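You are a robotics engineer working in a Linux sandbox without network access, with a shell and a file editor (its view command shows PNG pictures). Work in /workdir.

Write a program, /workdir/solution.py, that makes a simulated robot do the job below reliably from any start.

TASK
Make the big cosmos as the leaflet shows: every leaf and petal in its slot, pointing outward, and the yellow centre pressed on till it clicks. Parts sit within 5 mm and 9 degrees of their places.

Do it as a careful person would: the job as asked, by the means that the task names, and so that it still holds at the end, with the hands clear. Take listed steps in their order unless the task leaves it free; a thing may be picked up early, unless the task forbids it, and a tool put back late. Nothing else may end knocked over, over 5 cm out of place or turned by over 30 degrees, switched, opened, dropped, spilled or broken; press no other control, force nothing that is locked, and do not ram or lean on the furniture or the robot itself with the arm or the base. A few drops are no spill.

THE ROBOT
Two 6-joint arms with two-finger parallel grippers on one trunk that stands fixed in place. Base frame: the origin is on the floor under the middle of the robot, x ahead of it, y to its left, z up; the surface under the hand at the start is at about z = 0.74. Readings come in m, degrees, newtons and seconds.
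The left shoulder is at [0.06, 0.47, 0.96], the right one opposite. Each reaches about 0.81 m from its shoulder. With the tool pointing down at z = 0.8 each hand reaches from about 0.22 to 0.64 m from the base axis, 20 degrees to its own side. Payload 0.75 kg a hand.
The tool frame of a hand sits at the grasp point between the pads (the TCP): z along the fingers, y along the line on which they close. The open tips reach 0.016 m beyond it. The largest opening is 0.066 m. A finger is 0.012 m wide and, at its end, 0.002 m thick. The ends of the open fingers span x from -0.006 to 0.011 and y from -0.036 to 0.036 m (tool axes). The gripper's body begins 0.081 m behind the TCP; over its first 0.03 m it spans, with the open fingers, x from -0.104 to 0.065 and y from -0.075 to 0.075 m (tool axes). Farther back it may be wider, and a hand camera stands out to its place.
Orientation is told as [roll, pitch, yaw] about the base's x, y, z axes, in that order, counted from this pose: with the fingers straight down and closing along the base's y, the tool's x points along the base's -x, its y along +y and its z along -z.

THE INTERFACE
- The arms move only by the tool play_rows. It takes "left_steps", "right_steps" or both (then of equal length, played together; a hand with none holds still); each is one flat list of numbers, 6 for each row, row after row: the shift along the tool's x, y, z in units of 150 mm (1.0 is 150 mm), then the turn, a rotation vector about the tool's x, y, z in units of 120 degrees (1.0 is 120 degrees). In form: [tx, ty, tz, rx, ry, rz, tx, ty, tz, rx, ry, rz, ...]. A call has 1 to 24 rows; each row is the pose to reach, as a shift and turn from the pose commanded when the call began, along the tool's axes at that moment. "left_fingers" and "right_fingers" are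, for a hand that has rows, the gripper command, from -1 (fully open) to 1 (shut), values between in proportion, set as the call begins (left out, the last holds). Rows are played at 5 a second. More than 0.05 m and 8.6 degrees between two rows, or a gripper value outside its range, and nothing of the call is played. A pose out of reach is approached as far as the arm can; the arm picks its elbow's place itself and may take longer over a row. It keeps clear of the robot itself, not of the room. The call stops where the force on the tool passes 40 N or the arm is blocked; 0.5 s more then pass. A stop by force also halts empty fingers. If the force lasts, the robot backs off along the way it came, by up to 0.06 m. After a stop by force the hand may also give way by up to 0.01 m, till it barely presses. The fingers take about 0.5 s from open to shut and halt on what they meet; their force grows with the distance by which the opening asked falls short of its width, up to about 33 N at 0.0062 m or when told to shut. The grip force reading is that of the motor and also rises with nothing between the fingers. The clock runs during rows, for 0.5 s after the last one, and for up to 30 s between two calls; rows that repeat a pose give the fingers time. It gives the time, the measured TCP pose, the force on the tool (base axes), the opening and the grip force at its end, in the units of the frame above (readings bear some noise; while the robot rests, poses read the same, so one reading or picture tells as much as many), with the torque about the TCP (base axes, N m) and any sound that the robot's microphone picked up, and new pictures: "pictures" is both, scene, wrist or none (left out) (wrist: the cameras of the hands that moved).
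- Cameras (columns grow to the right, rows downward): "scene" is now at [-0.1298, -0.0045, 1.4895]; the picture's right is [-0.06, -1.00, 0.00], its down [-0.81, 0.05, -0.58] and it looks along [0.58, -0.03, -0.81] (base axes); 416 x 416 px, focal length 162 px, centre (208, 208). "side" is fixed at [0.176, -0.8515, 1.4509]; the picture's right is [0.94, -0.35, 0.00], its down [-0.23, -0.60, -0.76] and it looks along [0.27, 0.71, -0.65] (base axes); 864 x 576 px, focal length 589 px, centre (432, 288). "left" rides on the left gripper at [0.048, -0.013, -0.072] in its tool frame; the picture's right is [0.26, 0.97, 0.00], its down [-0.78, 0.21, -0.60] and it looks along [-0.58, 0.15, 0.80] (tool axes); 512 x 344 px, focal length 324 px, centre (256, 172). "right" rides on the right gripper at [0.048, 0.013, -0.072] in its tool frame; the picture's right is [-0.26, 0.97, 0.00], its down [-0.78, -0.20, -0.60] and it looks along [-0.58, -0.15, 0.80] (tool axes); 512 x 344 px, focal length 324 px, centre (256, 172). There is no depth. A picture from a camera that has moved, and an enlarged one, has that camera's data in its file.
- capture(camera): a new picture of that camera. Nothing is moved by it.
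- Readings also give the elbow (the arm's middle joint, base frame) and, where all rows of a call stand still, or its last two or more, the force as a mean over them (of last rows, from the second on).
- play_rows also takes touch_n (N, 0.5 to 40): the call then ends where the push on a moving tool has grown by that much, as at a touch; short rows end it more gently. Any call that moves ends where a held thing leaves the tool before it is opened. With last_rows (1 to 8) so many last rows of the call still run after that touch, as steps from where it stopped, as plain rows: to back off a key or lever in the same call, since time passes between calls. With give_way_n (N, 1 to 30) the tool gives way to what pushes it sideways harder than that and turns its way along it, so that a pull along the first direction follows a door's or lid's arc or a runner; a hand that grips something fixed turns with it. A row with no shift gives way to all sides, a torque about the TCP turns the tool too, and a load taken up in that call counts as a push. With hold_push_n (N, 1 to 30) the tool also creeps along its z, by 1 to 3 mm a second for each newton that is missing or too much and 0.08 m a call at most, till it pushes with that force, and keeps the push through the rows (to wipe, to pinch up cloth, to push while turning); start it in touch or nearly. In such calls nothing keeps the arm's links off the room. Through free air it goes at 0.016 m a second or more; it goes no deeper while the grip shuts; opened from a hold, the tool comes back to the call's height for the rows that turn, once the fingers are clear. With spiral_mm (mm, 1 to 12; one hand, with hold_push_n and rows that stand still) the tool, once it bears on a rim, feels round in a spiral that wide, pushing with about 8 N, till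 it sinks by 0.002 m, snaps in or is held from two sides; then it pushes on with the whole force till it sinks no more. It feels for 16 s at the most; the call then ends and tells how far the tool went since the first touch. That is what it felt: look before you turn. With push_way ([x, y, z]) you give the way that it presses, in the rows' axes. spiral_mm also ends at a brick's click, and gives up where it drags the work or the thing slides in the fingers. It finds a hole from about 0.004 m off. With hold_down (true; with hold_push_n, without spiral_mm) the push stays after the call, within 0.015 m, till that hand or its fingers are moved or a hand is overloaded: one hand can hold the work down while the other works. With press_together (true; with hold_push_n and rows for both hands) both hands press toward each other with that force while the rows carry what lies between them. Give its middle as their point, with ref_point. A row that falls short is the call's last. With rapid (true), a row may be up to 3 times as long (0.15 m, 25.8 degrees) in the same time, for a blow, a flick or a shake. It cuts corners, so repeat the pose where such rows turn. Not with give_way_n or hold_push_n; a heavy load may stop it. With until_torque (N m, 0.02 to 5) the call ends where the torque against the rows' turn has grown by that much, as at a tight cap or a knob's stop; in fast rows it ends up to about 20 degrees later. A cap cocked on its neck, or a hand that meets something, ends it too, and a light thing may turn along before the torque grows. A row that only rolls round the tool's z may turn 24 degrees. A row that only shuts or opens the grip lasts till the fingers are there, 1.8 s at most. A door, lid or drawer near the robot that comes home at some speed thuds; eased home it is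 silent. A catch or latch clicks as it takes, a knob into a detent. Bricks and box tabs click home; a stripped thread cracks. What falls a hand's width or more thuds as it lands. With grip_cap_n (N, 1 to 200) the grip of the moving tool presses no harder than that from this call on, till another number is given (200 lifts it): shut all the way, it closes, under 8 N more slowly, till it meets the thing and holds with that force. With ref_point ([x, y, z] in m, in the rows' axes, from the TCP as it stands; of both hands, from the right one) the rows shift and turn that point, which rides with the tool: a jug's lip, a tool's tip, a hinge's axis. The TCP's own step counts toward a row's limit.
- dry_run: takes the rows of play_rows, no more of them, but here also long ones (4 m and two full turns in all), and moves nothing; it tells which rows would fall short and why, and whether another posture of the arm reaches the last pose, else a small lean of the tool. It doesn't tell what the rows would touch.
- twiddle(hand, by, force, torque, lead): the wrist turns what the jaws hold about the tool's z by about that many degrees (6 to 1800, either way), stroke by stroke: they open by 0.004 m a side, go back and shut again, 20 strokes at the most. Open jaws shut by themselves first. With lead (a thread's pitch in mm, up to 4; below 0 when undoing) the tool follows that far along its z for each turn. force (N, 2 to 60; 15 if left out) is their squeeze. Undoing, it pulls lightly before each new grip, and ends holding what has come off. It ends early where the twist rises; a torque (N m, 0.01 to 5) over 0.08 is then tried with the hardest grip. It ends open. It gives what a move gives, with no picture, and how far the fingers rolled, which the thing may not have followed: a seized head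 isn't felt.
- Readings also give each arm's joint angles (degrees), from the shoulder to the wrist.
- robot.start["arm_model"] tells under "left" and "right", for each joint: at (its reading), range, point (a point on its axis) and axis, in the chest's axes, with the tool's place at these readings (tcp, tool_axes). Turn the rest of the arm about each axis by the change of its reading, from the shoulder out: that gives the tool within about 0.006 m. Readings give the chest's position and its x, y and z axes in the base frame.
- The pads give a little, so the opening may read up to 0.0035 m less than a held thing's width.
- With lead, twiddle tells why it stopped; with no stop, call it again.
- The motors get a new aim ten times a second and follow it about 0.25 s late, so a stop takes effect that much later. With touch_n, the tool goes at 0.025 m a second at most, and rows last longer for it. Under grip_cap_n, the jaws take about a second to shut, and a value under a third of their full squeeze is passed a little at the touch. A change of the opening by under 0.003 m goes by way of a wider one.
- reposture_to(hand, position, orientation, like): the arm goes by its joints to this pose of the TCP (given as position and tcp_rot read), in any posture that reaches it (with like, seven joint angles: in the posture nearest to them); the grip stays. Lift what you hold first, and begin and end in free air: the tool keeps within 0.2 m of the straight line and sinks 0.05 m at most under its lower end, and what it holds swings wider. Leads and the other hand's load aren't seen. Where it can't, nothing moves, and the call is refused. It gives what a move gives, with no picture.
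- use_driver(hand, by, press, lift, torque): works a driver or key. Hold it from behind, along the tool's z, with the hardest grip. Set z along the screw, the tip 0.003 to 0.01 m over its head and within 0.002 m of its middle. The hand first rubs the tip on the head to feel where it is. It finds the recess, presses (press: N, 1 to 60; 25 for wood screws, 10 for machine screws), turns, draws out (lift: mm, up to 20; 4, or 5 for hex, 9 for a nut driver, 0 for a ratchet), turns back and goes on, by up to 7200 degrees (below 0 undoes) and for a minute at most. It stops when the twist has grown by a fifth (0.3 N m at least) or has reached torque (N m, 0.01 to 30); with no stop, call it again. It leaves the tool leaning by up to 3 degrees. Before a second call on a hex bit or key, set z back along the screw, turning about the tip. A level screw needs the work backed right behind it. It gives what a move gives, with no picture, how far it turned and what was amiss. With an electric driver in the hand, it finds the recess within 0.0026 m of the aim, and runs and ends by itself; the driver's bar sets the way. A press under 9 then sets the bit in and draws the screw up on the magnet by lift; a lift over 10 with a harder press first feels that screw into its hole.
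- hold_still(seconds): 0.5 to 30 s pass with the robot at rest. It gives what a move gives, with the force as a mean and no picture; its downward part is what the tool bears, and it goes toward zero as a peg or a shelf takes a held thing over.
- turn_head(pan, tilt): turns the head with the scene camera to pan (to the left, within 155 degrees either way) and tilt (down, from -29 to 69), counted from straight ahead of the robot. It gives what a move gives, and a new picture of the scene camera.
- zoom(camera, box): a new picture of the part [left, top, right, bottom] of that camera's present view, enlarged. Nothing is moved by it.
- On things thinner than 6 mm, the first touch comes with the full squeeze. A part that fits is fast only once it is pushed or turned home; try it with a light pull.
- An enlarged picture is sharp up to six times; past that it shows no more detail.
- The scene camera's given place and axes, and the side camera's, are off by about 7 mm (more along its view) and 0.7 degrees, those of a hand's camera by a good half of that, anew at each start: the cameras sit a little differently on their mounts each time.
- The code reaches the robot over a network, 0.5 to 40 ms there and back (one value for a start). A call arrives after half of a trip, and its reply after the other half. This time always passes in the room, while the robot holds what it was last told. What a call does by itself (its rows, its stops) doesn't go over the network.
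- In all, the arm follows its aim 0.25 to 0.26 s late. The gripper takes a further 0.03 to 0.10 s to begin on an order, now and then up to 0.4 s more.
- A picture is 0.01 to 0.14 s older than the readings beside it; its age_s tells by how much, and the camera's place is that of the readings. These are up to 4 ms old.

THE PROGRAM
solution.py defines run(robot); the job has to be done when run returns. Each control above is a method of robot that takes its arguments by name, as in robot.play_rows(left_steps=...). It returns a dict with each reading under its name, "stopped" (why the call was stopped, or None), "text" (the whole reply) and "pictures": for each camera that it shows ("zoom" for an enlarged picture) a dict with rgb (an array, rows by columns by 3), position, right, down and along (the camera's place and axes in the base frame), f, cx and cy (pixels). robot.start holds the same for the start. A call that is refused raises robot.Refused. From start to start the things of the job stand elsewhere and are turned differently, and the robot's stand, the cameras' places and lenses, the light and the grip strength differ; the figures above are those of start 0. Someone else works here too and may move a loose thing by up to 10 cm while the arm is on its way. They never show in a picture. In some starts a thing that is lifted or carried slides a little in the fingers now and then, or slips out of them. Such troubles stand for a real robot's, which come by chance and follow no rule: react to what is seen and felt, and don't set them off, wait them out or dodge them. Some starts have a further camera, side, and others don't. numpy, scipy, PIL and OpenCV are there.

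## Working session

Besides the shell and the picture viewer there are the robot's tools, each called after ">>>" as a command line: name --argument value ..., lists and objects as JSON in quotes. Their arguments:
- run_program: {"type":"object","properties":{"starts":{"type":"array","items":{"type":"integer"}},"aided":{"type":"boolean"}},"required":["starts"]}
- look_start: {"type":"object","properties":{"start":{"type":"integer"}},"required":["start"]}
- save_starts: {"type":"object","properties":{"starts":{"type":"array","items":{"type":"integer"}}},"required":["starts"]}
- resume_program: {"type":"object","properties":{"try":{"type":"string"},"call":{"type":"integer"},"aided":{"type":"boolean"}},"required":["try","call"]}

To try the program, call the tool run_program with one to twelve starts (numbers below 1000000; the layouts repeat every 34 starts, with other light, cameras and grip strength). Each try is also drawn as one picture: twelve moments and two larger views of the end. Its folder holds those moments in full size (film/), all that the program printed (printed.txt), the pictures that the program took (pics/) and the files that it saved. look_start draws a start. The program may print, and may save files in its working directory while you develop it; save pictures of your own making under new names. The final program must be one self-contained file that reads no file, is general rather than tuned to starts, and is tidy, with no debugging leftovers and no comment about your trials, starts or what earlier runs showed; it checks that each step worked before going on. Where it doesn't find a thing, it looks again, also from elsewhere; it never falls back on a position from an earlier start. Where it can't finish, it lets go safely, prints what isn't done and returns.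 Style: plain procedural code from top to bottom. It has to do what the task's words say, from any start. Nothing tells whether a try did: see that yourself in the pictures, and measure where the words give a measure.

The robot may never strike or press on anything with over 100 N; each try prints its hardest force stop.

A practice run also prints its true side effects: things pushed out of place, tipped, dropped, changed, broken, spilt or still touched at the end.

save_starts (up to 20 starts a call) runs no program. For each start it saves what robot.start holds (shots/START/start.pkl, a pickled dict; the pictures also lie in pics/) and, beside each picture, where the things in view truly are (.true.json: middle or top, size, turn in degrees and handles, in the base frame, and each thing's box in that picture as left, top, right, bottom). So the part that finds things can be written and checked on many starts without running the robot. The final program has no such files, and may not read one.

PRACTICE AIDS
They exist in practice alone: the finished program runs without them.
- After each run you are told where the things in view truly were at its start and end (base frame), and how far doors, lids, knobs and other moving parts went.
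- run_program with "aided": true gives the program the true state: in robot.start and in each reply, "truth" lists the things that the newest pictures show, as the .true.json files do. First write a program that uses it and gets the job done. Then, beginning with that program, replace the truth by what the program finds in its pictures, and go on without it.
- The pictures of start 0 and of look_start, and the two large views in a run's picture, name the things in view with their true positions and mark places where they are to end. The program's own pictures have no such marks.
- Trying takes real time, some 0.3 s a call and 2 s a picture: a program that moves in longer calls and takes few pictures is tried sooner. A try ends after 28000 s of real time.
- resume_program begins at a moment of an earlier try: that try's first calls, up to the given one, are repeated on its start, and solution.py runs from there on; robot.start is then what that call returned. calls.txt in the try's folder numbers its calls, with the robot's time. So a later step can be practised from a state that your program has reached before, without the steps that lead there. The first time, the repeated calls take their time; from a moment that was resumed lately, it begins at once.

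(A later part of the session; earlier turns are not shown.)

```bash
cd /workdir; cat src/*f_*.py 2>/dev/null || ls src
```

```text
# ---------------------------------------------------------------- ways to hold a part

def grip_pose(lean, x, z, flipped=0):
    """The tool with its fingertips at (x, 0, z) of a part, leaning toward the part's x. Degrees and mm."""
    return (shift(np.asarray(x) * MM, 0, np.asarray(z) * MM) @ turn("y", np.asarray(lean) * DEG)
            @ turn("z", np.pi * np.asarray(flipped)) @ DOWN @ shift(*-PAD))


def grips_for(kind):
    """Tool poses in the part's frame, with the opening to come with and a cost for the less sure ones."""
    def add(poses, opening, cost):
        grips.extend(zip(poses, np.broadcast_to(opening, len(poses)), np.broadcast_to(cost, len(poses))))

    grips = []
    if kind == "centre":
        about, lean = grid(SPINS, (25, 12, 0, -12, -24, -35, -43, -52))
        add(turn("z", about) @ grip_pose(lean, -4 * np.sin(lean * DEG), 4), 0.056, abs(lean) / 150)
    else:
        lean, flipped = grid((0, -7, -14, -24, -34, -48, -62, -78, -95, *range(-115, -250, -18)), (0, 1))
        x = np.interp(lean, (-250, -180, -90, -60, -35, -12, 0), (-3, 0, 3.5, 1, -1.5, -2.5, -5.5))
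        z = np.interp(lean, (-250, -180, -90, -35, -12, 0), (10, 16, 18, 20, 20, 18))
        add(grip_pose(lean, x, z, flipped), np.where(lean > -10, 0.036, 0.026),
            np.interp(lean, (-48, -34, -14, -7, 0), (0.1, 0, 0, 0.2, 0.5)) + 0.1 * flipped)
        # a part that lies on its side is taken across its tab, or by the blade's upper rim
        lean, flipped = grid((-120, -90, -60, 60, 90, 120), (0, 1))
        add(turn("z", np.pi / 2) @ grip_pose(lean, -np.sign(lean), 9, flipped), 0.02, 0.5)
        x, y, z = RIMS[kind][RIMS[kind][:, 1].argmax()]
        lean, flipped, side = grid((-25, 0, 25), (0, 1), (1, -1))
        add(shift(x, 0, z - 2 * MM) @ turn("y", -np.arctan(BLADES[kind][0])) @ turn("x", side * np.pi / 2)
            @ grip_pose(lean, 0, y / MM - 17, flipped), 0.032, 0.3)
    if kind == "leaf":
        add(grip_pose((5, 12, 20), 33, 37, 1), 0.056, 0)
    poses, opening, cost = (np.array(column) for column in zip(*grips))
    return Record(poses=poses, opening=opening, cost=cost)


SPINS = np.arange(0, 360, 30) * DEG
GRIPS = {kind: grips_for(kind) for kind in SLOTS}
LEAF_LOOK = 0.034  # a held leaf hides its slot unless it is this far out


def fit_to_insert(kind, G):
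    """Whether a part can be put into its slot with the tool at G in the part's frame."""
    x, _, z = np.moveaxis((G @ shift(*PAD))[..., :3, 3], -1, 0) / MM
    lean = np.arctan2(-G[..., 0, 2], -G[..., 2, 2]) / DEG
    if kind == "centre":
        return (G[..., 2, 2] < -np.cos(30 * DEG)) & (z > -1) & (z < 10)
    if kind == "leaf":
        return (G[..., 1, 1] < -0.97) & (lean > -8) & (lean < 30) & (x > 22)
    return (G[..., 1, 1] > 0.97) & (lean > -43) & (lean < -3) & (z > DEPTH / MM + 1.5) & (z < 27) & (abs(x + 2) < 6)


# ---------------------------------------------------------------- what the arms can take

def ground_of(job, stand=None, filled=None, without=None):
    """Heights of all on the table, fine and widened, and of the flower. The stand counts only if its pose is given."""
    fine = piled(job.fixed, [piece for part in job.parts if part is not without
                             for piece in pieces_at(part.kind, part.pose)])
    flower = 0 * fine
    if stand is not None:
        flower = piled(flower, stand_pieces(raised(stand, 0.008), job.filled if filled is None else filled))
        fine = np.maximum(piled(fine, [carry(stand, BASE)]), widened(flower, 2))
    return Record(fine=fine, wide=widened(fine, 3), flower=flower)


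def clearance(heights, points):
    return (points[..., 2] - at_cells(heights, points)).min(-1)


def strain(arm, ground, T, opening=0.026, reach=0.595, slack=0):
    """How hard each of these tool poses is to take, from 0 up; infinite where it can't be, even with that slack."""
    shape, T = T.shape[:-2], T.reshape(-1, 4, 4)
    opening = np.broadcast_to(opening, shape).reshape(-1, 1, 1)
    length = norm(wrist_of(arm, T))
    cost = np.full(len(T), np.inf)
    ok = np.flatnonzero((length < reach + slack * 0.008) & (length > 0.17) & (T[:, 2, 2] < -0.3))
    play_room = np.zeros(len(T))
    play_room[ok] = joint_room(arm, T[ok]) + slack * 2 * DEG
    ok = np.flatnonzero(play_room > 0)
    for ok in np.array_split(ok, len(ok) // 5000 + 1):
        tips = mirrored(FINGERTIP) + np.repeat([[0, 0.5, 0], [0, -0.5, 0]], len(FINGERTIP), 0) * opening[ok]
        tips = carry(T[ok], tips)
        room = np.minimum(clearance(ground.fine, tips) + 8 * MM, clearance(ground.wide, carry(T[ok], HAND)) - 3 * MM)
        effort = (0.4 * np.clip(1 - room / 0.012, 0, 1) + 0.15 * (1 + T[ok, 2, 2]) + 5 * (0.28 - length[ok]).clip(0)
                  + 0.3 * np.clip(1 - np.minimum((reach - length[ok]) / 0.045, play_room[ok] / 0.16), 0, 1) ** 2)
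        cost[ok] = np.where((room > -slack * 3 * MM) & (tips[..., 2] > TABLE - 2 * MM).all(-1), effort, np.inf)
    return cost.reshape(shape)


def insert_strain(arm, ground, kind, seats, grips, slack=0):
    """The strain for each seat and each grip."""
    cost = np.max([strain(arm, ground, seats[..., None, :, :] @ shift(out, 0, 0.012) @ grips, reach=0.584, slack=slack)
                   for out in ((0, LEAF_LOOK) if kind == "leaf" else (0,))], 0)
    free = clearance(ground.fine, carry(seats, BODY[kind])) > (3 - 2 * slack) * MM
    return np.where(fit_to_insert(kind, grips) & free[..., None], cost, np.inf)


def slot_costs(job, kind, stands):
    """For each arm, each place of the stand, each empty slot and each grip, the strain of putting a part in."""
    usable, ground = fit_to_insert(kind, GRIPS[kind].poses), ground_of(job)
    seats = stands[..., None, :, :] @ SEATS[kind][~job.filled[kind]]
    costs = np.full((2, *seats.shape[:-2], len(usable)), np.inf, "f4")
    costs[..., usable] = [insert_strain(arm, ground, kind, seats, GRIPS[kind].poses[usable]) for arm in job.arms]
    if kind == "centre":  # it may be turned at will
        return np.tile(costs.reshape(*costs.shape[:-1], len(SPINS), -1).min(-2), len(SPINS))
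    return costs


def viewing_pose(job, arm, point, like, distance, facing=UP):
    """A tool pose, turned much like the given one, from which the hand's camera sees the point between the fingers.

    A surface there that is facing the given way is not to be seen edge-on.
    """
    about, lean, aside = grid(np.arange(0, 360, 15), (-35, -20, -5, 10, 25), (15, 0, -20))
    poses, rays = turn("z", about * DEG) @ turn("y", lean * DEG) @ DOWN, PAD - arm.mount[:3, 3]
    rays = (poses[:, :3, :3] @ (rays + np.outer(aside, [MM, 0, 0]))[..., None])[..., 0]
    rays /= norm(rays)[:, None]
    poses[:, :3, 3] = point - distance * rays - poses[:, :3, :3] @ arm.mount[:3, 3]
    ground = ground_of(job, job.stand)
    sight = clearance(ground.wide, point - rays[:, None] * np.linspace(0.07, distance, 15)[:, None])
    costs = (strain(arm, ground, raised(poses, -0.015), 0.066) + 1.5 * rays[:, 2] + 2 * (sight < 0)
             + 0.2 * norm(joints_for(arm, poses)[:, 3:] - joints_for(arm, like)[3:]) + abs(aside) / 200
             + 3 * np.maximum(0.5 - abs(rays @ facing), 0))
    if np.isfinite(costs.min()):
        return poses[costs.argmin()]
    if distance > 0.5:
        raise Trouble("there is no place to look from")
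    return viewing_pose(job, arm, point, like, distance + 0.05, facing)


# ---------------------------------------------------------------- places to set a part down

def free_spots(job, kind, ground):
    """Poses in which a part can lie safely on the table or a rack, clear of all else."""
    x, y, yaw = grid(np.arange(0.3, 0.66, 0.025), np.arange(-0.5, 0.5, 0.025),
                     np.arange(0, 360, 360 if kind == "centre" else 30) * DEG)
    poses = shift(x, y) @ turn("z", yaw)
    level = np.select([ndimage.binary_erosion(job.cells == label, iterations=4) for label in (BARE, RACK)],
                      [TABLE, TABLE + RACK_H], np.nan)
    level[ndimage.binary_dilation(job.cells == VOID, iterations=10)] = np.nan
    span = 0.0 if kind == "centre" else norm(RIMS[kind][-1])
    near, far = (at_cells(level, (poses @ shift(along))[:, :3, 3]) for along in (0, span))
    ok = np.isfinite(near + far) & (far == near if kind == "leaf" else far >= near)
    tilt = LYING[kind] - np.arcsin((far - near)[ok] / (span or 1))
    poses = shift(0, 0, near[ok] + HALF_X * np.sin(tilt)) @ poses[ok] @ turn("y", tilt)
    loose = np.where(ground.wide > widened(job.fixed, 3) + MM, ground.wide, 0)
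    points = carry(poses, BODY[kind])
    return poses[(clearance(ground.fine, points) > -5 * MM) & (clearance(loose, points) > 0.2)]


def releases_for(kind):
    """Poses to let a part go in, in the frame of the spot where it is to lie, and how unsure each is.

    From the first few it lies or tips back over its blade's end. From the others it drops and rolls, to lie the right
    way up or, where over is set, in the pose on_back.
    """
    def resting(poses, height):
        return inv(lying) @ on_ground(kind, nudged(poses, middle_of(kind, lying) - middle_of(kind, poses)), height)

    lying, back = turn("y", LYING[kind]), turn("y", np.pi if kind == "centre" else FALLEN[kind][2] * DEG)
    if kind == "centre":
        poses, risk = turn("z", SPINS[:2 * GENTLE:2]), np.zeros(GENTLE)
    else:
        tip = shift(*RIMS[kind][-1])
        poses = tip @ turn("y", np.array([0, 20, 35, 52, 68]) * DEG) @ inv(tip)
        risk = np.array([0, 0.2, 0.45, 0.7, 1]) * (1 + 0.7 * (kind == "leaf"))
    roll, tilt, height = grid(np.arange(-90, 91, 15), np.arange(-80, 81, 20), (0, 0.02, 0.04))
    rolled = [resting(nudged(rest, np.c_[np.zeros((len(roll), 3)), roll, tilt, 0 * roll] * DEG), height)
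              for rest in (lying, back)]
    rolling = np.hypot(roll / 25, tilt / 50) + height / 0.03
    return Record(poses=np.concatenate([poses, *rolled]), risk=np.r_[risk, 1.5 + rolling, 0.5 + rolling],
                  over=np.repeat([0, 1], [GENTLE + len(roll), len(roll)]), on_back=resting(back, 0))


def release_risks(kind, G):
    """The risk of each release with the tool at G in the part's frame; infinite if the table is in the hand's way."""
    tools = turn("y", LYING[kind]) @ RELEASES[kind].poses @ G
    return np.where((tools[:, 2, 2] < -0.33) & (carry(tools, HAND)[..., 2].min(1) > 0), RELEASES[kind].risk, np.inf)


GENTLE = 5
RELEASES = {kind: releases_for(kind) for kind in SLOTS}
LEAST_RISKS = {kind: np.array([(release_risks(kind, G) + 2.5 * RELEASES[kind].over).min() for G in GRIPS[kind].poses])
               for kind in SLOTS}


def route_for(job, kind):
    """What it takes to get a part into the stand: for each arm and grip, and lying either way up on each free spot.

    It counts on the stand being at its goal. Setting a part down costs 1.
    """
    stand, grips = job.stand if job.goal is None else job.goal, GRIPS[kind]
    ground, later = ground_of(job, job.stand), ground_of(job, stand, with_crown(job))
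    spots = free_spots(job, kind, later)
    spots = spots[~in_the_way(ndimage.minimum_filter(swept(job, stand), 7), carry(spots, BODY[kind]))]
    direct = slot_costs(job, kind, stand).min(1)
    if kind != phase_of(job):
        direct = np.minimum(direct, np.where(fit_to_insert(kind, grips.poses), 1.2, np.inf))
    lies = np.stack([spots, spots @ RELEASES[kind].on_back])
    take = np.array([strain(arm, later, lies[:, :, None] @ grips.poses, grips.opening) for arm in job.arms])
    put = np.array([np.min([strain(arm, ground, spots[:, None] @ (release @ grips.poses)) + risk
                            for release, risk in zip(RELEASES[kind].poses[:GENTLE], RELEASES[kind].risk)], 0)
                    for arm in job.arms])
    put = np.minimum(put, put.min(2, keepdims=True) + np.maximum(LEAST_RISKS[kind], 2) + 0.5)
    onward, on_rack = direct, spots[:, 2, 3] > TABLE + RACK_H / 2
    for _ in range(4):
        values = (take + (onward + grips.cost)[:, None, None]).min((0, 3)) + 0.25 * on_rack
        aside = 1 + (put + values[0, :, None]).min(1, initial=np.inf)
        onward = np.minimum(direct, aside)
    return Record(direct=direct, aside=aside, spots=spots, lies=lies, values=values)


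def choose_spot(job, arm):
    """Where to let go of the held part so that it is easiest to go on with: that pose, how it will lie, the risk."""
    route, ground, G = route_for(job, arm.kind), ground_of(job, job.stand), inv(arm.held)
    room = at_cells(ndimage.distance_transform_edt(job.cells <= RACK) * CELL, middle_of(arm.kind, route.spots))
    tight, flower, releases = np.clip(1 - room / 0.13, 0, 1), widened(ground.flower, 2), RELEASES[arm.kind]
    risks, values, least, choice = release_risks(arm.kind, G), np.minimum(route.values, [[9], [12]]), np.inf, None
    for way in risks.argsort():
        over = releases.over[way]
        if risks[way] + values[over].min(initial=np.inf) < least:
            poses = route.spots @ releases.poses[way]
            costs = strain(arm, ground, poses @ G) + values[over] + risks[way] + min(risks[way], 2) * tight
            costs[clearance(flower, carry(poses, BODY[arm.kind])) < 0] = np.inf
            if costs.min() < least:
                least, choice = costs.min(), (poses[costs.argmin()], route.lies[over, costs.argmin()], risks[way])
    if choice is None:
        raise Trouble("there is no room to set the part down")
    return choice


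def choose_seat(job, arm):
    """The slot for the held part: of those within easy reach the hardest, and none over a part still to be taken."""
    kind, index = arm.kind, np.flatnonzero(~job.filled[arm.kind])
    spins = turn("z", np.arange(0, 360, 15 if kind == "centre" else 360) * DEG)
    seats = (job.stand @ SEATS[kind][index])[:, None] @ spins
    costs = insert_strain(arm, ground_of(job), kind, seats, inv(arm.held)[None], slack=1)[..., 0]
    if kind != "centre":
        ways = np.isfinite(slot_costs(job, kind, job.stand)).sum((0, 2))
        costs += (0.08 * ways + 0.12 * job.misses[kind][index])[:, None]
        for part in job.parts:
            costs += 0.5 * (norm((seats @ shift(0.06))[..., :2, 3] - part.pose[:2, 3]) < 0.12)
    if not np.isfinite(costs).any():
        return None
    slot, spin = np.unravel_index(costs.argmin(), costs.shape)
    return index[slot], spins[spin]


# ---------------------------------------------------------------- which part next, and how

def in_rack(part):
    """Whether a part stands in a slot, where a grip that is askew would jam it."""
    return part.kind != "centre" and part.pose[2, 2] > np.cos(10 * DEG)


def pick_options(job, part, ground):
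    """Tool poses in the part's frame for each grip, square to it or askew, and each arm's cost for them."""
    grips = GRIPS[part.kind]
    if part.kind == "centre":
        yaw = roll = np.zeros(1)
    elif in_rack(part):
        yaw, roll = grid((0, -4, 4, -8, 8), (0,))
    else:
        yaw, roll = grid((0, -12, 12, -25, 25, -38, 38), (0, -10, 10, -20, 20, -30, 30))
    square = part.pose @ grips.poses
    about = shift(*(square @ shift(*PAD))[:, :3, 3].T) @ turn("z", heading(square))
    poses = about @ (turn("z", yaw * DEG) @ turn("x", roll * DEG))[:, None] @ inv(about) @ square
    opening = np.minimum(grips.opening + 0.3 * MM * (abs(yaw) + abs(roll))[:, None], 0.066)
    askew = (abs(yaw) + 1.3 * abs(roll))[:, None]
    cost = grips.cost * (1 + askew / 15) + askew / 100 + (askew / (4 if in_rack(part) else 40)) ** 2
    cost[(grips.opening > 0.05) & ((askew > 8) | (abs(part.pose[2, 1]) > np.sin(12 * DEG)))] = np.inf
    if clearance(ground.flower, carry(part.pose, BODY[part.kind])) < 0:  # lifting it would pull out what is above
        cost += np.inf
    costs = np.array([strain(arm, ground, poses, opening) + cost for arm in job.arms])
    return inv(part.pose) @ poses, opening, costs + failures(job, part)[:, None]


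def choose_pick(job, parts, onward):
    """The best way to take one of these parts, where onward(kind) tells what each arm and grip costs thereafter."""
    picks = []
    for part in parts:
        poses, opening, costs = pick_options(job, part, ground_of(job, job.stand, without=part))
        costs = costs + onward(part.kind)[:, None] + 1 - part.score
        side, askew, grip = np.unravel_index(costs.argmin(), costs.shape)
        picks.append(Record(part=part, arm=job.arms[side], grip=grip, pose=poses[askew, grip],
                            opening=opening[askew, grip], cost=costs.min()))
    return min((pick for pick in picks if np.isfinite(pick.cost)), key=lambda pick: pick.cost, default=None)


def one_within_grasp(job, kind):
    """Whether a part of this kind could be taken if the stand and the other parts were not there."""
    ground = Record(fine=job.fixed, wide=widened(job.fixed, 3), flower=0 * job.fixed)
    return any(np.isfinite(pick_options(job, part, ground)[2].min()) for part in sure_parts(job, kind))


def failures(job, part):
    """A cost for each arm and grip that is like one which has already failed on this part."""
    poses = GRIPS[part.kind].poses
    costs = np.zeros((2, len(poses)))
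    for pick in job.failed:
        if same_part(pick.part, part):
            costs += 0.3
            costs[int(pick.arm.side < 0)] += 0.5 * (norm((poses - poses[pick.grip])[:, :3, :3]).max(1) < 20 * DEG)
    return costs


def phase_of(job):
    return next((kind for kind in SLOTS if not job.filled[kind].all()), None)


def with_crown(job):
    """The slots that will be filled while the present kind of part is being taken."""
    return {kind: filled | (kind == "large" == phase_of(job)) for kind, filled in job.filled.items()}


def hemmed_in(job, part, stand):
    """Whether a part can't be taken with ease once the stand is there and has its large petals."""
    if phase_of(job) == "leaf" or norm(part.pose[:2, 3] - stand[:2, 3]) > 0.3:
        return False
    now, later = (pick_options(job, part, ground)[2].min() for ground in
                  (ground_of(job, without=part), ground_of(job, stand, with_crown(job), part)))
    return later > max(now + 0.3, 0.8)


# ---------------------------------------------------------------- where the stand is best worked on

def stand_points(filled):
    return np.vstack([rings((82, -123), count=24)] + [carry(SEATS[kind][filled[kind]], BODY[kind][8::2]).reshape(-1, 3)
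                                                      for kind in ("leaf", "large")]) - [0, 0, 3 * MM]


def crowding(job, places):
    """How far the stand's base at these places comes too near to a rack, the table's edge or anything fixed."""
    return np.maximum(BASE_R + 0.025 - CELL * at_cells(ndimage.distance_transform_edt(job.cells == BARE), places), 0)


def slide_path(job, goals):
    """The stand's poses along a way to each of these goals, which bends where it has to."""
    along, bends = np.linspace(0, 1, 17)[1:, None], np.array([0, 0.4, -0.4, 0.9, -0.9, 1.5, -1.5])
    way = (goals - job.stand)[..., None, None, :2, 3]
    ways = way * along + way[..., ::-1] * [1, -1] * bends[:, None, None] * along * (1 - along)
    best = ((crowding(job, job.stand[:2, 3] + ways) ** 2).sum(-1) + 2e-4 * abs(bends)).argmin(-1)
    way = np.take_along_axis(ways, best[..., None, None, None], -3)[..., 0, :, :]
    yaw = (heading(goals) - heading(job.stand) + np.pi) % (2 * np.pi) - np.pi
    return shift(way[..., 0], way[..., 1]) @ job.stand @ turn("z", yaw[..., None] * along[:, 0])


def swept(job, goal):
    """For each cell, how high a thing may be there if the stand is to slide to the goal and have both leaves."""
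    ceiling, path = np.full_like(job.fixed, 9), slide_path(job, goal)[:0 if goal is job.stand else None]
    for seat, filled in zip(SEATS["leaf"], job.filled["leaf"]):
        ceiling[piled(0 * job.fixed, carry((path if filled else goal[None]) @ seat, BODY["leaf"])) > 0] = TABLE + 0.04
    ceiling[piled(0 * job.fixed, carry(path, rings((84, 0)))) > 0] = 0
    return ceiling


def in_the_way(ceiling, points):
    return (points[..., 2] > at_cells(ceiling, points)).any(-1)


def stand_grips(job, goal):
    """The best arm and tool pose, in the stand's frame, for sliding it by its boss to the goal."""
    about, lean = grid(np.arange(0, 360, 10), (30, 15, 0, -12, -25, -35, -45, -55))
    grips = turn("z", about * DEG) @ grip_pose(lean, -4 * np.sin(lean * DEG), 5)
    alone = piled(np.zeros_like(job.fixed), seated_pieces(job.stand, job.filled))
    fits = clearance(alone, carry(job.stand @ grips, np.vstack([HAND, mirrored(FINGERTIP + [0, 0.013, 0])]))) > 0
    poses = np.concatenate([job.stand[None], slide_path(job, goal)])[:, None] @ grips
    ground = ground_of(job)
    costs = np.array([np.where(fits & (abs(np.diff(joints_for(arm, poses), axis=0)) < 1).all((0, 2)),
                               strain(arm, ground, poses).max(0), np.inf) for arm in job.arms])
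    side, grip = np.unravel_index(costs.argmin(), costs.shape)
    return (job.arms[side], grips[grip]) if np.isfinite(costs.min()) else None


def grip_costs(job, part):
    """For each arm and grip, about what it takes to have the part held so, if need be by way of the table."""
    costs = pick_options(job, part, ground_of(job, without=part))[2].min(1)
    best = costs.min(1, keepdims=True)
    return np.minimum(np.minimum(costs, 3), np.minimum(best + 1.2, best[::-1] + 1.8)).astype("f4")


def phase_cost(job, kind, goals):
    """For each place of the stand, about how many extra moves the parts of this kind would take.

    The next part counts in full, the others less, since the stand can be moved again for them.
    """
    slots, rows, total = slot_costs(job, kind, goals), np.arange(len(goals)), 0
    grips = [grip_costs(job, part)[:, None, None] for part in sure_parts(job, kind)] or [0]
    pairs = np.stack([(slots + costs).min((0, 3)) for costs in grips], 1)
    for most in [6] + [0.9] * (min(pairs.shape[1:]) - 1):
        part, slot = np.unravel_index(pairs.reshape(-1, len(grips) * pairs.shape[2]).argmin(1), pairs.shape[1:])
        total += np.minimum(pairs[rows, part, slot], most)
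        pairs[rows, part] = pairs[rows, :, slot] = np.inf
    return total


def goal_costs(job, goals, stuck):
    """For each place of the stand, about how many extra moves the rest of the job would take from there."""
    now = phase_of(job)
    points = carry(slide_path(job, goals), stand_points(job.filled))
    leaves = carry(goals, np.vstack(carry(SEATS["leaf"], BODY["leaf"][8::2])))
    brink = at_cells(ndimage.distance_transform_edt(job.cells != VOID) * CELL, goals[:, :3, 3])
    costs = 1.5 * np.clip(1 - brink / 0.17, 0, 1)
    for dead_end in job.dead_ends:
        away = (goals - dead_end)[:, :2]
        costs += 4 * np.clip(1 - norm(away[..., 3]) / 0.1 - norm(away[..., 0]) / 2, 0, 1)
    for part, is_stuck in zip(job.parts, stuck):
        shape = widened(piled(0 * job.fixed, pieces_at(part.kind, part.pose)), 1)
        blocks = (clearance(shape, points) < 0).mean(1) * (norm(goals - job.stand).sum(-1) > 0)
        blocks += (clearance(shape, leaves) < 0.008) * (now == "leaf")
        distance = norm(goals[:, :2, 3] - part.pose[:2, 3])
        if is_stuck:
            costs += 3 * (blocks > 0) + 12 * blocks
            costs += (6 if part.kind == now else 2) * np.clip((0.24 - distance) / 0.1, 0, 1)
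        else:
            costs += (blocks > 0) | (distance < (0.11 if now == "leaf" or part.kind == "large" else 0.18))
    kinds = [kind for kind in SLOTS if not job.filled[kind].all()]
    return costs + sum(weight * phase_cost(job, kind, goals) for kind, weight in zip(kinds, (1, 0.15)))


def choose_goal(job, must_move):
    """Where to slide the stand for the parts now due; None if it may as well stay."""
    def room_for(goals):
        return clearance(np.where(job.cells == VOID, TABLE + 0.01, job.fixed - 5 * MM),
                         carry(slide_path(job, goals)[:, 2:], stand_points(job.filled))).min(1)

    stuck = [np.isinf(pick_options(job, part, ground_of(job, job.stand, without=part))[2].min()) for part in job.parts]
    goals, costs = job.stand[None], goal_costs(job, job.stand[None], stuck) + 9 * must_move
    around = nudged(job.stand, [-0.09, 0, 0])
    for count, spread in ((5000, spread_of((170, 150, 0), (0, 0, 180))), (400, spread_of((20, 20, 0), (0, 0, 25)))):
        tries = nudged(around, RANDOM.uniform(-spread, spread, (count, 6)))
        tries = tries[in_batches(room_for, tries, 300) > 0]
        way = (tries - job.stand)[:, :2]
        effort = 0.7 + 2 * norm(way[..., 3]) + 0.1 * norm(way[..., 0]) + 25 * crowding(job, tries[:, :2, 3])
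        goals = np.concatenate([goals, tries])
        costs = np.r_[costs, effort + in_batches(lambda some: goal_costs(job, some, stuck), tries, 300)]
        best = next(k for k in costs.argsort() if k == 0 or stand_grips(job, goals[k]))
        if best == 0:
            return None
        around = goals[best]
    return around


# ---------------------------------------------------------------- the next step

MOST_IN_VAIN = 7  # so many picks that bring no part into its slot make the stand's place a dead end


def next_pick(job):
    """The part to take next: first those in the way, then those that are due. None if the stand is to be moved."""
    def onward(kind):
        if (kind, job.goal is None) not in known:
            route = route_for(job, kind)
            due = kind == now and job.goal is None
            known[kind, job.goal is None] = np.minimum(route.direct, route.aside) if due else route.aside
        return known[kind, job.goal is None]

    known, now, pick = {}, phase_of(job), None
    if job.goal is None:
        if job.in_vain < MOST_IN_VAIN:
            due = sure_parts(job, now)
            next_to = [part for part in job.parts if any(norm(place_of(part) - place_of(p)) < 0.055 for p in due)]
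            pick = choose_pick(job, due, onward) or choose_pick(job, next_to, onward)
        if pick is None:
            job.dead_ends, job.in_vain = job.dead_ends + [job.stand], 0
        if pick is None or job.may_slide and (pick.cost > 1 or not job.filled[now].any()):
            job.goal, job.may_slide = choose_goal(job, pick is None), False
        if pick is None and job.goal is None:
            raise Trouble(f"no {now} part can be taken as things stand")
    stand = job.stand if job.goal is None else job.goal
    ceiling = swept(job, stand)
    first = choose_pick(job, [part for part in job.parts if in_the_way(ceiling, carry(part.pose, BODY[part.kind]))
                              or hemmed_in(job, part, stand)], onward)
    if first or job.goal is not None:
        return first
    job.in_vain += 1
    return pick
```

```bash
cd /workdir; cat src/g_act.py
```

```text
# ---------------------------------------------------------------- looking with a hand's camera

OPEN, EMPTY = 0.066, 0.001
GAIN = 0.5


def use(job, arm):
    """Get the other arm out of this one's way."""
    for other in job.arms:
        if other is not arm:
            park(other)


def height_near(job, point):
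    """How high the hand must pass within its own length of the point."""
    return ground_of(job, job.stand).fine[(norm(CELLS - point[:2]) < 0.2) & (CELLS[..., 0] > BEAM_X)].max() + 0.03


def see_part(arm, view, part):
    """Find a part anew near where it is thought to be. Gives its pose as this arm reckons."""
    def rating(found):
        step = gap(part.pose @ pivot, found[0] @ pivot)
        return found[1] - 5 * norm(step[:2]) - 0.1 * min(norm(step[3:]), 0.5)

    kind, pivot, view = part.kind, shift(*MIDDLE[part.kind]), Record(**{**vars(view), "T": nudged(view.T, -arm.offset)})
    T, fit = polish(lambda poses: part_score(view, kind, poses @ inv(pivot)), part.pose @ pivot,
                    spread_of((7, 7, 2), 0 if kind == "centre" else 3), 9, 250)
    T, met = fit_part([view], kind, T @ inv(pivot), spread_of(2, 3), (2.5, 1.5, 0.8))
    found = [(T, 0.7 * fit + 0.3 * met), *find_parts(view, kind, 2, place_of(part), 0.04)]
    found = [(T, score) for T, score in found if score > 0.45]
    if not found:
        raise Trouble(f"the {kind} part is not where it was seen")
    T = fit_any_way_up(view, kind, max(found, key=rating)[0])
    return nudged(shift(*T[:3, 3] - part.pose[:3, 3]) @ part.pose if kind == "centre" else T, arm.offset)


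def follow_part(arm, earlier, kind, T, mm, degrees):
    """The pose of a part that is near the pose T. An earlier view from elsewhere helps to tell its tilt."""
    def score(poses):
        return part_score(view, kind, poses @ inv(pivot)) + 0.5 * part_score(earlier, kind, poses @ inv(pivot))

    def fit(start):
        found, met = fit_part([view], kind, start, spread_of(mm, degrees), (4, 3, 2, 1.2, 0.8, 0.6), T[2, 2] < 0.985)
        return found, met, met + 0.5 * score(found[None] @ pivot)[0]

    view, pivot = look(arm), shift(*MIDDLE[kind])
    turns = (0,) if kind == "centre" else (0.5, 2, 3) if mm > 4 else (0.5,)
    starts = [polish(score, T @ pivot, spread_of(mm, k * degrees), 10, 250)[0] @ inv(pivot) for k in turns]
    fits = [fit(start) for start in (T, *starts)]
    if max(met for _, met, _ in fits) < 0.8:
        steps = mm * box(*[np.linspace(-3, 3, 13)] * 3)
        scores = part_score(view, kind, nudged(T, steps)) - 5 * norm(steps)
        fits += [fit(nudged(T, step)) for step in steps[np.argsort(-scores)[:8]]]
    if kind != "centre" and max(met for _, met, _ in fits) < 0.6:  # the earlier view may have mistaken near for far
        other = reversed_in_depth(kind, T, earlier.T[:3, 3]) @ pivot
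        others = [fit(polish(score, other, spread_of(mm, 6), 10, 250)[0] @ inv(pivot)) for _ in range(4)]
        fits += [(found, met, rating) for found, met, rating in others if met > 0.6]
    T, met, _ = max(fits, key=lambda fit: fit[2])
    if met < 0.45:
        raise Trouble(f"the {kind} part was lost from sight")
    return T


def see_held(arm, views, loosely=False, with_tab=True):
    """Mend the pose of the held part from these views. Gives the share of its edges that were met."""
    def score(steps):
        return part_score(views[0], kind, pad @ steps @ inv(pad) @ T)

    def fit(step, freedom, reaches=(4, 3, 2, 1.2, 0.8, 0.5, 0.4)):
        found, met = fit_part(views, kind, pad @ step @ inv(pad) @ T, freedom * play_room, reaches, with_tab)
        return found, met, met - min(0.01 * norm(gap(T @ HEAD, found @ HEAD) / spread_of(1, 2)), 0.15)

    kind, tool = arm.kind, views[0].tool
    T, pad = tool @ arm.held, tool @ shift(*PAD) @ shift(0, 0, -0.005)
    play_room = spread_of(1, 2) if kind in ("leaf", "centre") else spread_of((1, 0.3, 1), (0.6, 2, 0.6))
    swung = turn("y", np.arange(-40, 41, 4) * DEG * (kind != "centre"))
    fits = [fit(swung[10], 1, (2, 1.2, 0.8, 0.5, 0.4))]
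    if loosely or fits[0][1] < (0.75 if with_tab or kind == "leaf" else 0.5):
        near = [polish(score, step, 2.5 * play_room, 8, 250)[0] for step in (swung[10], swung[score(swung).argmax()])]
        fits += [fit(step, 2.5) for step in (*near, *swung[8:13:2])]
    if with_tab and max(met for _, met, _ in fits) < 0.6:
        fits += [fit(polish(score, step, spread_of(5, 12 * (kind != "centre")), 10, 400)[0], 3) for step in swung[::4]]
    T, arm.met, _ = max(fits, key=lambda fit: fit[2])
    arm.held = inv(tool) @ T
    return arm.met


def see_stand(job, arm, views, loosely=False):
    """Mend the stand's pose as this arm reckons it. Any lean that it shows tells what the wrist's joints are off."""
    tool, fresh, stand = views[0].tool, arm.stand is None, stand_for(job, arm)
    if arm.kind:
        views = [hide(view, pieces_at(arm.kind, tool @ arm.held), int(view.f / 130)) for view in views]
    fits = [] if loosely else [fit_stand(views, stand, job.filled, spread_of(2, 0.4), (3, 2, 1.2, 0.8, 0.5))]
    if loosely or fits[0][1] < 0.42:
        ranges = (4, 9) if any(other.tuned for other in job.arms) else (4, 9, 16, 25, 25)
        fits += [fit_stand(views, start, job.filled, spread_of(5, 3 if loosely else 1), (5, 4, 3, 2, 1.2, 0.8, 0.5))
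                 for start in (stand, *(track_stand(views[0], stand, job.filled, mm)[0] for mm in ranges))]
    stand, met = max(fits, key=lambda fit: fit[1])
    surprise = norm(gap(nudged(job.stand, arm.offset), stand) / spread_of(45 if arm.tuned else 70, 14))
    if met < (0.42 if loosely else 0.25) or surprise > 1:
        raise Trouble("the stand is not where it was seen")
    q = joints_for(arm, told(arm))
    axes = np.array([gap(tool_for(arm, q), tool_for(arm, q + step))[3:] / 1e-4 for step in 1e-4 * np.eye(6)[3:]])
    error = gap(stand, job.stand)[3:] * [0, 0, fresh * (0.5 if arm.tuned else 1)] + np.cross(stand[:3, 2], UP)
    change = np.linalg.solve(axes @ axes.T + 0.02 * np.eye(3), axes @ error)
    arm.twist = np.clip(arm.twist + np.r_[0, 0, 0, change], -7 * DEG, 7 * DEG)
    arm.stand = reading(arm) @ inv(tool) @ stand
    if not arm.tuned:
        arm.tuned, arm.offset = True, gap(job.stand, arm.stand)[:3]
    return met


def stand_for(job, arm):
    return nudged(job.stand, arm.offset) if arm.stand is None else arm.stand


def visit_stand(job, arm, like):
    """Have a look at the stand with an empty hand."""
    travel(arm, nudged(viewing_pose(job, arm, job.stand[:3, 3], like, 0.18), arm.offset), opening=OPEN)
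    first = not any(other.tuned for other in job.arms)
    see_stand(job, arm, [look(arm)], loosely=True)
    if first and norm(arm.offset[:2]) > 0.025:
        mend_head(job, arm.stand)
        raise Trouble("the head's view was too far off to plan by")


def mend_head(job, stand):
    """Shift the head's view so that it shows the stand at this pose, and forget what it has shown so far."""
    survey(job)
    job.head_shift = shift(*gap(job.stand, stand)[:2])
    job.stand, job.cells, job.parts, job.failed = None, None, [], []
    for arm in job.arms:
        arm.offset[:2] = 0


# ---------------------------------------------------------------- taking and setting down

def close_in(arm, T):
    """Bring the tool the last millimetres to T, as near as it gets."""
    glide(arm, drawn_back(T, 0.005), GAIN)
    for _ in range(3):
        if (missing := glide(arm, T, GAIN)) < 1.5 * MM:
            break
    if missing > 4 * MM:
        raise Trouble(f"something is in the {arm.name} hand's way")


def squared(held, G):
    """How a part lies in the hand once the pads have centred it and turned it square for the grip G."""
    across = held[:3, :3] @ G[:3, 1]
    held = nudged(shift(*PAD), np.r_[0, 0, 0, np.cross(across, [0, 1, 0])]) @ shift(*-PAD) @ held
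    return nudged(held, [0, -carry(held @ G, PAD[None])[0, 1], 0])


def lies_otherwise(job, part, T):
    """Whether a close look shows a part turned too far for the chosen grip. If so, its pose is mended."""
    if norm(gap(part.pose, T)[3:]) < 14 * DEG:
        return False
    if part.score < SEEN_CLOSELY:
        job.failed.pop()
    part.pose, part.score = nudged(T, place_of(part) - middle_of(part.kind, T)), SEEN_CLOSELY
    return True


def rack_came_along(view, T):
    """Whether a part that was lifted from the pose T has left no dark slot behind, though its place is in sight."""
    def light(points):
        return sample(view.light, project(view, carry(mouths, points))).mean(1)

    mouth, hole = T @ shift(0, 0, DEPTH), box((-1.5, 1.5), (-4, 0, 4), (0,))
    mouths = nudged(mouth, box(range(-8, 9), range(-8, 9), (0,)))
    around = np.min([light(box((-7,), (-4, 0, 4), (0,))), *(light(box((-2, 2), (y,), (0,))) for y in (-10, 10))], 0)
    return in_sight(view, carry(mouth, hole)).all() and max(around - light(hole)) < 0.28


def take(job, pick):
    """Look at a part and pick it up, unless it turns out to lie otherwise than the grip was chosen for."""
    arm, part, kind = pick.arm, pick.part, pick.part.kind
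    use(job, arm)
    if not arm.tuned and norm((job.stand[:3, 3] - arm.shoulder)[:2]) < 0.68:
        visit_stand(job, arm, reading(arm))
    job.failed.append(pick)
    view_from = viewing_pose(job, arm, place_of(part), part.pose @ pick.pose, 0.2, part.pose[:3, :3] @ FACING[kind])
    travel(arm, nudged(view_from, arm.offset), opening=OPEN)
    first = hide(look(arm), stand_pieces(nudged(job.stand, arm.offset), job.filled), 4)
    T = see_part(arm, first, part)
    if lies_otherwise(job, part, T):
        return
    travel(arm, drawn_back(T @ pick.pose, 0.035), height_near(job, place_of(part)))
    for _ in range(3):
        before, T = T, follow_part(arm, first, kind, T, 6, 3)
        if lies_otherwise(job, part, T):
            return
        if norm((T - before)[:3] @ pick.pose @ np.r_[PAD, 1]) < 0.007:
            break
        glide(arm, drawn_back(T @ pick.pose, 0.03), GAIN)
    glide(arm, drawn_back(T @ pick.pose, 0.016), GAIN, opening=max(pick.opening, 0.04))
    T = follow_part(arm, first, kind, T, 3, 2)
    arm.offset += 0.5 * (np.clip(middle_of(kind, T) - place_of(part), -0.04, 0.04) - arm.offset)
    glide(arm, drawn_back(T @ pick.pose, 0.01), GAIN, opening=pick.opening)
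    close_in(arm, T @ pick.pose)
    held = squared(inv(reading(arm)) @ T, GRIPS[kind].poses[pick.grip])
    if grip(arm, 0) < EMPTY:
        raise Trouble(f"the fingers missed the {kind} part")
    arm.kind, arm.held = kind, held
    job.parts = [other for other in job.parts if other is not part]
    gripped = reading(arm)
    glide(arm, raised(gripped, 0.045), stride=0.012)
    view = look(arm)
    met = see_held(arm, [view], loosely=True)
    if in_rack(part) and opening_of(arm) > EMPTY and rack_came_along(hide(view, pieces_at(kind, view.tool @ held)), T):
        glide(arm, gripped, stride=0.006, touch_n=20)
        let_go(arm, pick.opening, 0.03)
        raise Trouble(f"the {kind} part is jammed in its rack")
    if met < 0.4 or opening_of(arm) < EMPTY:
        raise Trouble(f"the {kind} part is not in the hand as it should be")
    job.failed = [other for other in job.failed if not same_part(other.part, part)]


def well_held(arm):
    """Whether the part lies in the fingers so that it can go into its slot."""
    low, high = {"leaf": (0.0365, 0.0415), "centre": (0.035, 0.0395)}.get(arm.kind, (0.009, 0.0123))
    return low < opening_of(arm) < high and arm.met > 0.5 and fit_to_insert(arm.kind, inv(arm.held))


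def let_go(arm, opening, distance):
    arm.kind = None
    grip(arm, opening)
    glide(arm, drawn_back(reading(arm), distance), stride=0.02)


def set_down(job, arm):
    """Lay the held part on a free spot, and ease the fingers off it so that it doesn't keel over."""
    for _ in range(3):
        held, (release, spot, risk) = arm.held, choose_spot(job, arm)
        travel(arm, nudged(release, arm.offset + 0.04 * UP) @ inv(held))
        if see_held(arm, [look(arm)]) < 0.5:
            arm.held = held
        if opening_of(arm) < EMPTY:
            raise Trouble(f"the {arm.kind} part has left the hand")
        if norm(gap(held, arm.held)[3:]) < 7 * DEG:
            break
    T, unsure = nudged(release, arm.offset) @ inv(arm.held), risk > 0.4 or arm.met < 0.5
    glide(arm, raised(T, 0.008), GAIN, 0.005, touch_n=20)
    if not arm.reply["stopped"]:
        glide(arm, raised(T, 0 if unsure else -0.004), stride=0.003, touch_n=20)
    unsure = unsure or (reading(arm) - T)[2, 3] > 0.01
    relax(arm)
    job.parts.append(Record(kind=arm.kind, pose=spot, score=0.9))
    job.stale, job.left_at, arm.kind = job.stale or unsure, spot[:2, 3], None
    grip(arm, opening_of(arm) + 0.004)
    let_go(arm, OPEN if unsure else min(opening_of(arm) + 0.016, OPEN), 0.045)


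def slide_stand(job):
    """Take the stand by its boss, ease its weight and slide it to the goal."""
    goal, job.goal, job.stale = job.goal, None, True
    choice = stand_grips(job, goal)
    if choice is None:
        raise Trouble("the stand can't be slid there")
    arm, G = choice
    use(job, arm)
    visit_stand(job, arm, job.stand @ G)
    travel(arm, drawn_back(arm.stand @ G, 0.04), TABLE + STAND_H + 0.05, opening=0.028)
    see_stand(job, arm, [look(arm)], loosely=True)
    glide(arm, drawn_back(arm.stand @ G, 0.018), GAIN)
    close_in(arm, arm.stand @ G)
    if abs(grip(arm, 0) - 2 * BOSS_R) > 0.003:
        raise Trouble("the fingers missed the stand's boss")
    path = nudged(slide_path(job, goal), gap(job.stand, arm.stand)) @ G
    for other in job.arms:
        other.stand = None
    glide(arm, raised(path[0], 0.02), stride=0.005)
    rows = [within_reach(arm, raised(T, 0.02)) for A, B in zip(path, path[1:]) for T in line(A, B, 0.01)]
    drive(arm, joints_for(arm, np.array(rows)))
    glide(arm, path[-1], stride=0.004)
    relax(arm)
    job.stand = goal
    let_go(arm, 0.028, 0.04)


# ---------------------------------------------------------------- putting a part into its slot

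FIRST_LOOK = {"leaf": (LEAF_LOOK, 0, 0.125), "large": (-0.055, 0, 0.05), "small": (-0.042, 0, 0.06)}
AIM = {"leaf": (1.6 * MM, -0.2 * MM), "large": (-1.1 * MM, 0.2 * MM), "small": (-1.9 * MM, 0.2 * MM)}
NUDGES = np.array([(0, 0), (0, 0), (-1.3, 0), (1.5, 0), (0, 1.5), (0, -1.5), (-2.6, 0), (2.8, 0)]) * MM
LEAF_NUDGES = NUDGES[[0, 5, 3, 4, 2, 1, 7, 6]]


def holding(arm, slot, x, y, z):
    """The tool pose that holds the part square to the slot, at that place from its mouth."""
    return arm.stand @ slot @ shift(x, y, z) @ inv(arm.held)


def tab_at(arm, slot):
    return (inv(arm.stand @ slot) @ reading(arm) @ arm.held)[:3, 3]


def see_both(job, arm, loosely=False, zoom_on=None):
    """Look at the held part and the stand; closely too, if a point is given."""
    views = [look(arm)] + ([] if zoom_on is None else [look(arm, zoom_on, 0.03)])
    in_front = [carry(arm.stand, piece) for piece in (BOSS, PEG)] if arm.kind == "small" and not loosely else []
    held_views = [hide(view, in_front, int(view.f / 200)) for view in views[:1 if arm.kind == "leaf" else 2]]
    if see_held(arm, held_views) < 0.35 or opening_of(arm) < EMPTY:
        raise Trouble(f"the {arm.kind} part has left the hand")
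    see_stand(job, arm, views, loosely)


def beside_peg(arm, stand, slot, side, height):
    """The tool pose that holds the centre to one side of the peg, which it would hide from above."""
    T = stand @ slot @ shift(0, 0, height) @ inv(arm.held)
    return nudged(T, (0.038 * side * T[:3, 1] + 0.3 * (height - 0.02) * T[:3, 0]) * [1, 1, 0])


def see_from_both_sides(job, arm, slot):
    """Find the peg. Errors of the two looks cancel."""
    stands = []
    for side in (1, -1):
        glide(arm, beside_peg(arm, arm.stand, slot, side, 0.025), GAIN)
        see_both(job, arm)
        stands.append(arm.stand)
    arm.stand = nudged(stands[0], gap(*stands) / 2)


def push_in(arm, slot, nudge):
    """Lower the tab into the slot till it bears on something. Tells whether it went home."""
    held = arm.held
    sink_onto(arm, held[:3, 3], (arm.stand @ slot @ shift(*nudge))[:3, 3], 0.005)
    for depth, least in ((None, -0.009), (0.008, 0.002), (0.013, 0.006), (DEPTH + 0.006, DEPTH - 0.004)):
        if depth:
            glide(arm, holding(arm, slot, *nudge, -depth), stride=0.003)
        if arm.kind == "leaf" and depth != 0.013 or depth == DEPTH + 0.006:
            see_held(arm, [look(arm)], with_tab=False)
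        swung = norm(gap(held, arm.held)[3:])
        if -tab_at(arm, slot)[2] < least or swung > (14 if depth else 2.3) * DEG:
            return False
    return True


def feed_in(job, arm, index, slot):
    """Take aim and try till the tab goes into the slot. Tells whether it did."""
    kind, mouth, aim = arm.kind, (arm.stand @ slot)[:3, 3], AIM[arm.kind]
    if kind != "leaf":
        glide(arm, holding(arm, slot, 0, 0, 0.042), GAIN)
    for nudge in np.roll(LEAF_NUDGES if kind == "leaf" else NUDGES, 1 - job.misses[kind][index], 0):
        if kind == "leaf":
            glide(arm, holding(arm, slot, LEAF_LOOK, 0, 0.012), GAIN)
            see_both(job, arm, zoom_on=mouth)
        glide(arm, holding(arm, slot, 0, 0, 0.018), GAIN)
        glide(arm, holding(arm, slot, 0, 0, 0.009), GAIN)
        see_both(job, arm, zoom_on=None if kind == "leaf" else mouth + [0, 0, 0.012])
        if not well_held(arm):
            break
        for _ in range(3):
            if norm(tab_at(arm, slot) - [0, 0, 0.009]) > 0.005:
                glide(arm, holding(arm, slot, 0, 0, 0.009), GAIN)
        if push_in(arm, slot, aim + nudge):
            return True
        tab, eye = tab_at(arm, slot), (inv(arm.stand @ slot) @ reading(arm) @ arm.mount)[:3, 3]
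        if kind != "leaf" and abs(tab[2]) < 0.007:  # resting on the disc, it shows the error along the line of sight
            aim = tab[2] * eye[:2] / max(eye[2], norm(eye[:2])) - [0.5 * MM, 0]
        glide(arm, raised(reading(arm), 0.014 - tab[2]), stride=0.008)
        if not fit_to_insert(kind, inv(arm.held)):
            break
        job.misses[kind][index] += 1
    return False


def press_on(job, arm, slot):
    """Set the centre on its peg and press till it clicks. Tells whether it did."""
    for nudge in NUDGES:
        see_from_both_sides(job, arm, slot)
        if not well_held(arm):
            break
        for height in (0.016, 0.008):
            glide(arm, holding(arm, slot, 0, 0, height), GAIN)
        arm.heard = ""
        sink_onto(arm, arm.held[:3, 3], (arm.stand @ slot @ shift(*nudge, -0.002))[:3, 3], 0.005)
        for depth, least in ((0.008, -0.002), (0.012, 0.002), (0.017, 0.003), (0.023, 0.004), (0.03, 0.004)):
            glide(arm, holding(arm, slot, *nudge, -depth), stride=0.003)
            if "snap" in arm.heard:
                return True
            if -tab_at(arm, slot)[2] < least:
                break
        glide(arm, raised(reading(arm), 0.023 - tab_at(arm, slot)[2]), stride=0.008)
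    return False


def insert(job, arm, index, spin):
    """Put the held part into its place, let go, and see that it sits."""
    kind, slot = arm.kind, SLOTS[arm.kind][index] @ spin
    job.misses[kind][index], job.may_slide, stand = job.misses[kind][index] + 1, True, stand_for(job, arm)
    travel(arm, beside_peg(arm, stand, slot, 1, 0.05) if kind == "centre"
           else stand @ slot @ shift(*FIRST_LOOK[kind]) @ inv(arm.held))
    see_both(job, arm, loosely=True)
    if not well_held(arm) or not (press_on(job, arm, slot) if kind == "centre" else feed_in(job, arm, index, slot)):
        if kind == "leaf":  # out from under the disc first
            outward = (arm.stand @ slot)[:3, 0] * (LEAF_LOOK - tab_at(arm, slot)[0])
            glide(arm, nudged(reading(arm), outward + 0.006 * UP))
        glide(arm, raised(reading(arm), 0.03))
        return set_down(job, arm)
    for _ in range(3):
        relax(arm)
        width, job.filled[kind][index] = opening_of(arm), True
        let_go(arm, width + 0.009, 0.04)
        if kind == "centre" or (proud := stands_proud(job, arm, kind, index)) < 3 * MM:
            job.dead_ends, job.in_vain, job.stale = [], 0, job.stale or job.filled[kind].all()
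            return
        glide(arm, drawn_back(holding(arm, slot, 0, 0, proud - DEPTH), 0.02), GAIN, opening=width + 0.012)
        close_in(arm, holding(arm, slot, 0, 0, proud - DEPTH))
        grip(arm, 0)
        glide(arm, holding(arm, slot, 0, 0, -DEPTH - 0.008), stride=0.003)
    raise Trouble(f"the {kind} part does not go all the way in")


def stands_proud(job, arm, kind, index):
    """How far a part that was let go stands out of its slot."""
    grip(arm, OPEN)
    view = look(arm)
    see_stand(job, arm, [view])
    seat = view.tool @ inv(reading(arm)) @ arm.stand @ SEATS[kind][index]
    starts = seat @ shift(0, 0, np.array([0, 4, 8, 11]) * MM) @ turn("y", np.array([3, 4, 6, 10]) * DEG)
    fits = [fit_part([view], kind, start, spread_of((1, 1, 2), (2, 3, 2)), (2.5, 2, 1.2, 0.8, 0.6), False)
            for start in starts]
    T, met = max(fits, key=lambda fit: fit[1] - 5 * norm((fit[0] - seat)[:3, 3]))
    error = gap(np.eye(4), inv(seat) @ T)
    if met < 0.35 or norm(error[:2]) > 0.006:
        job.filled[kind][index] = False
        raise Trouble(f"the {kind} part is not in its slot")
    return error[2]
```

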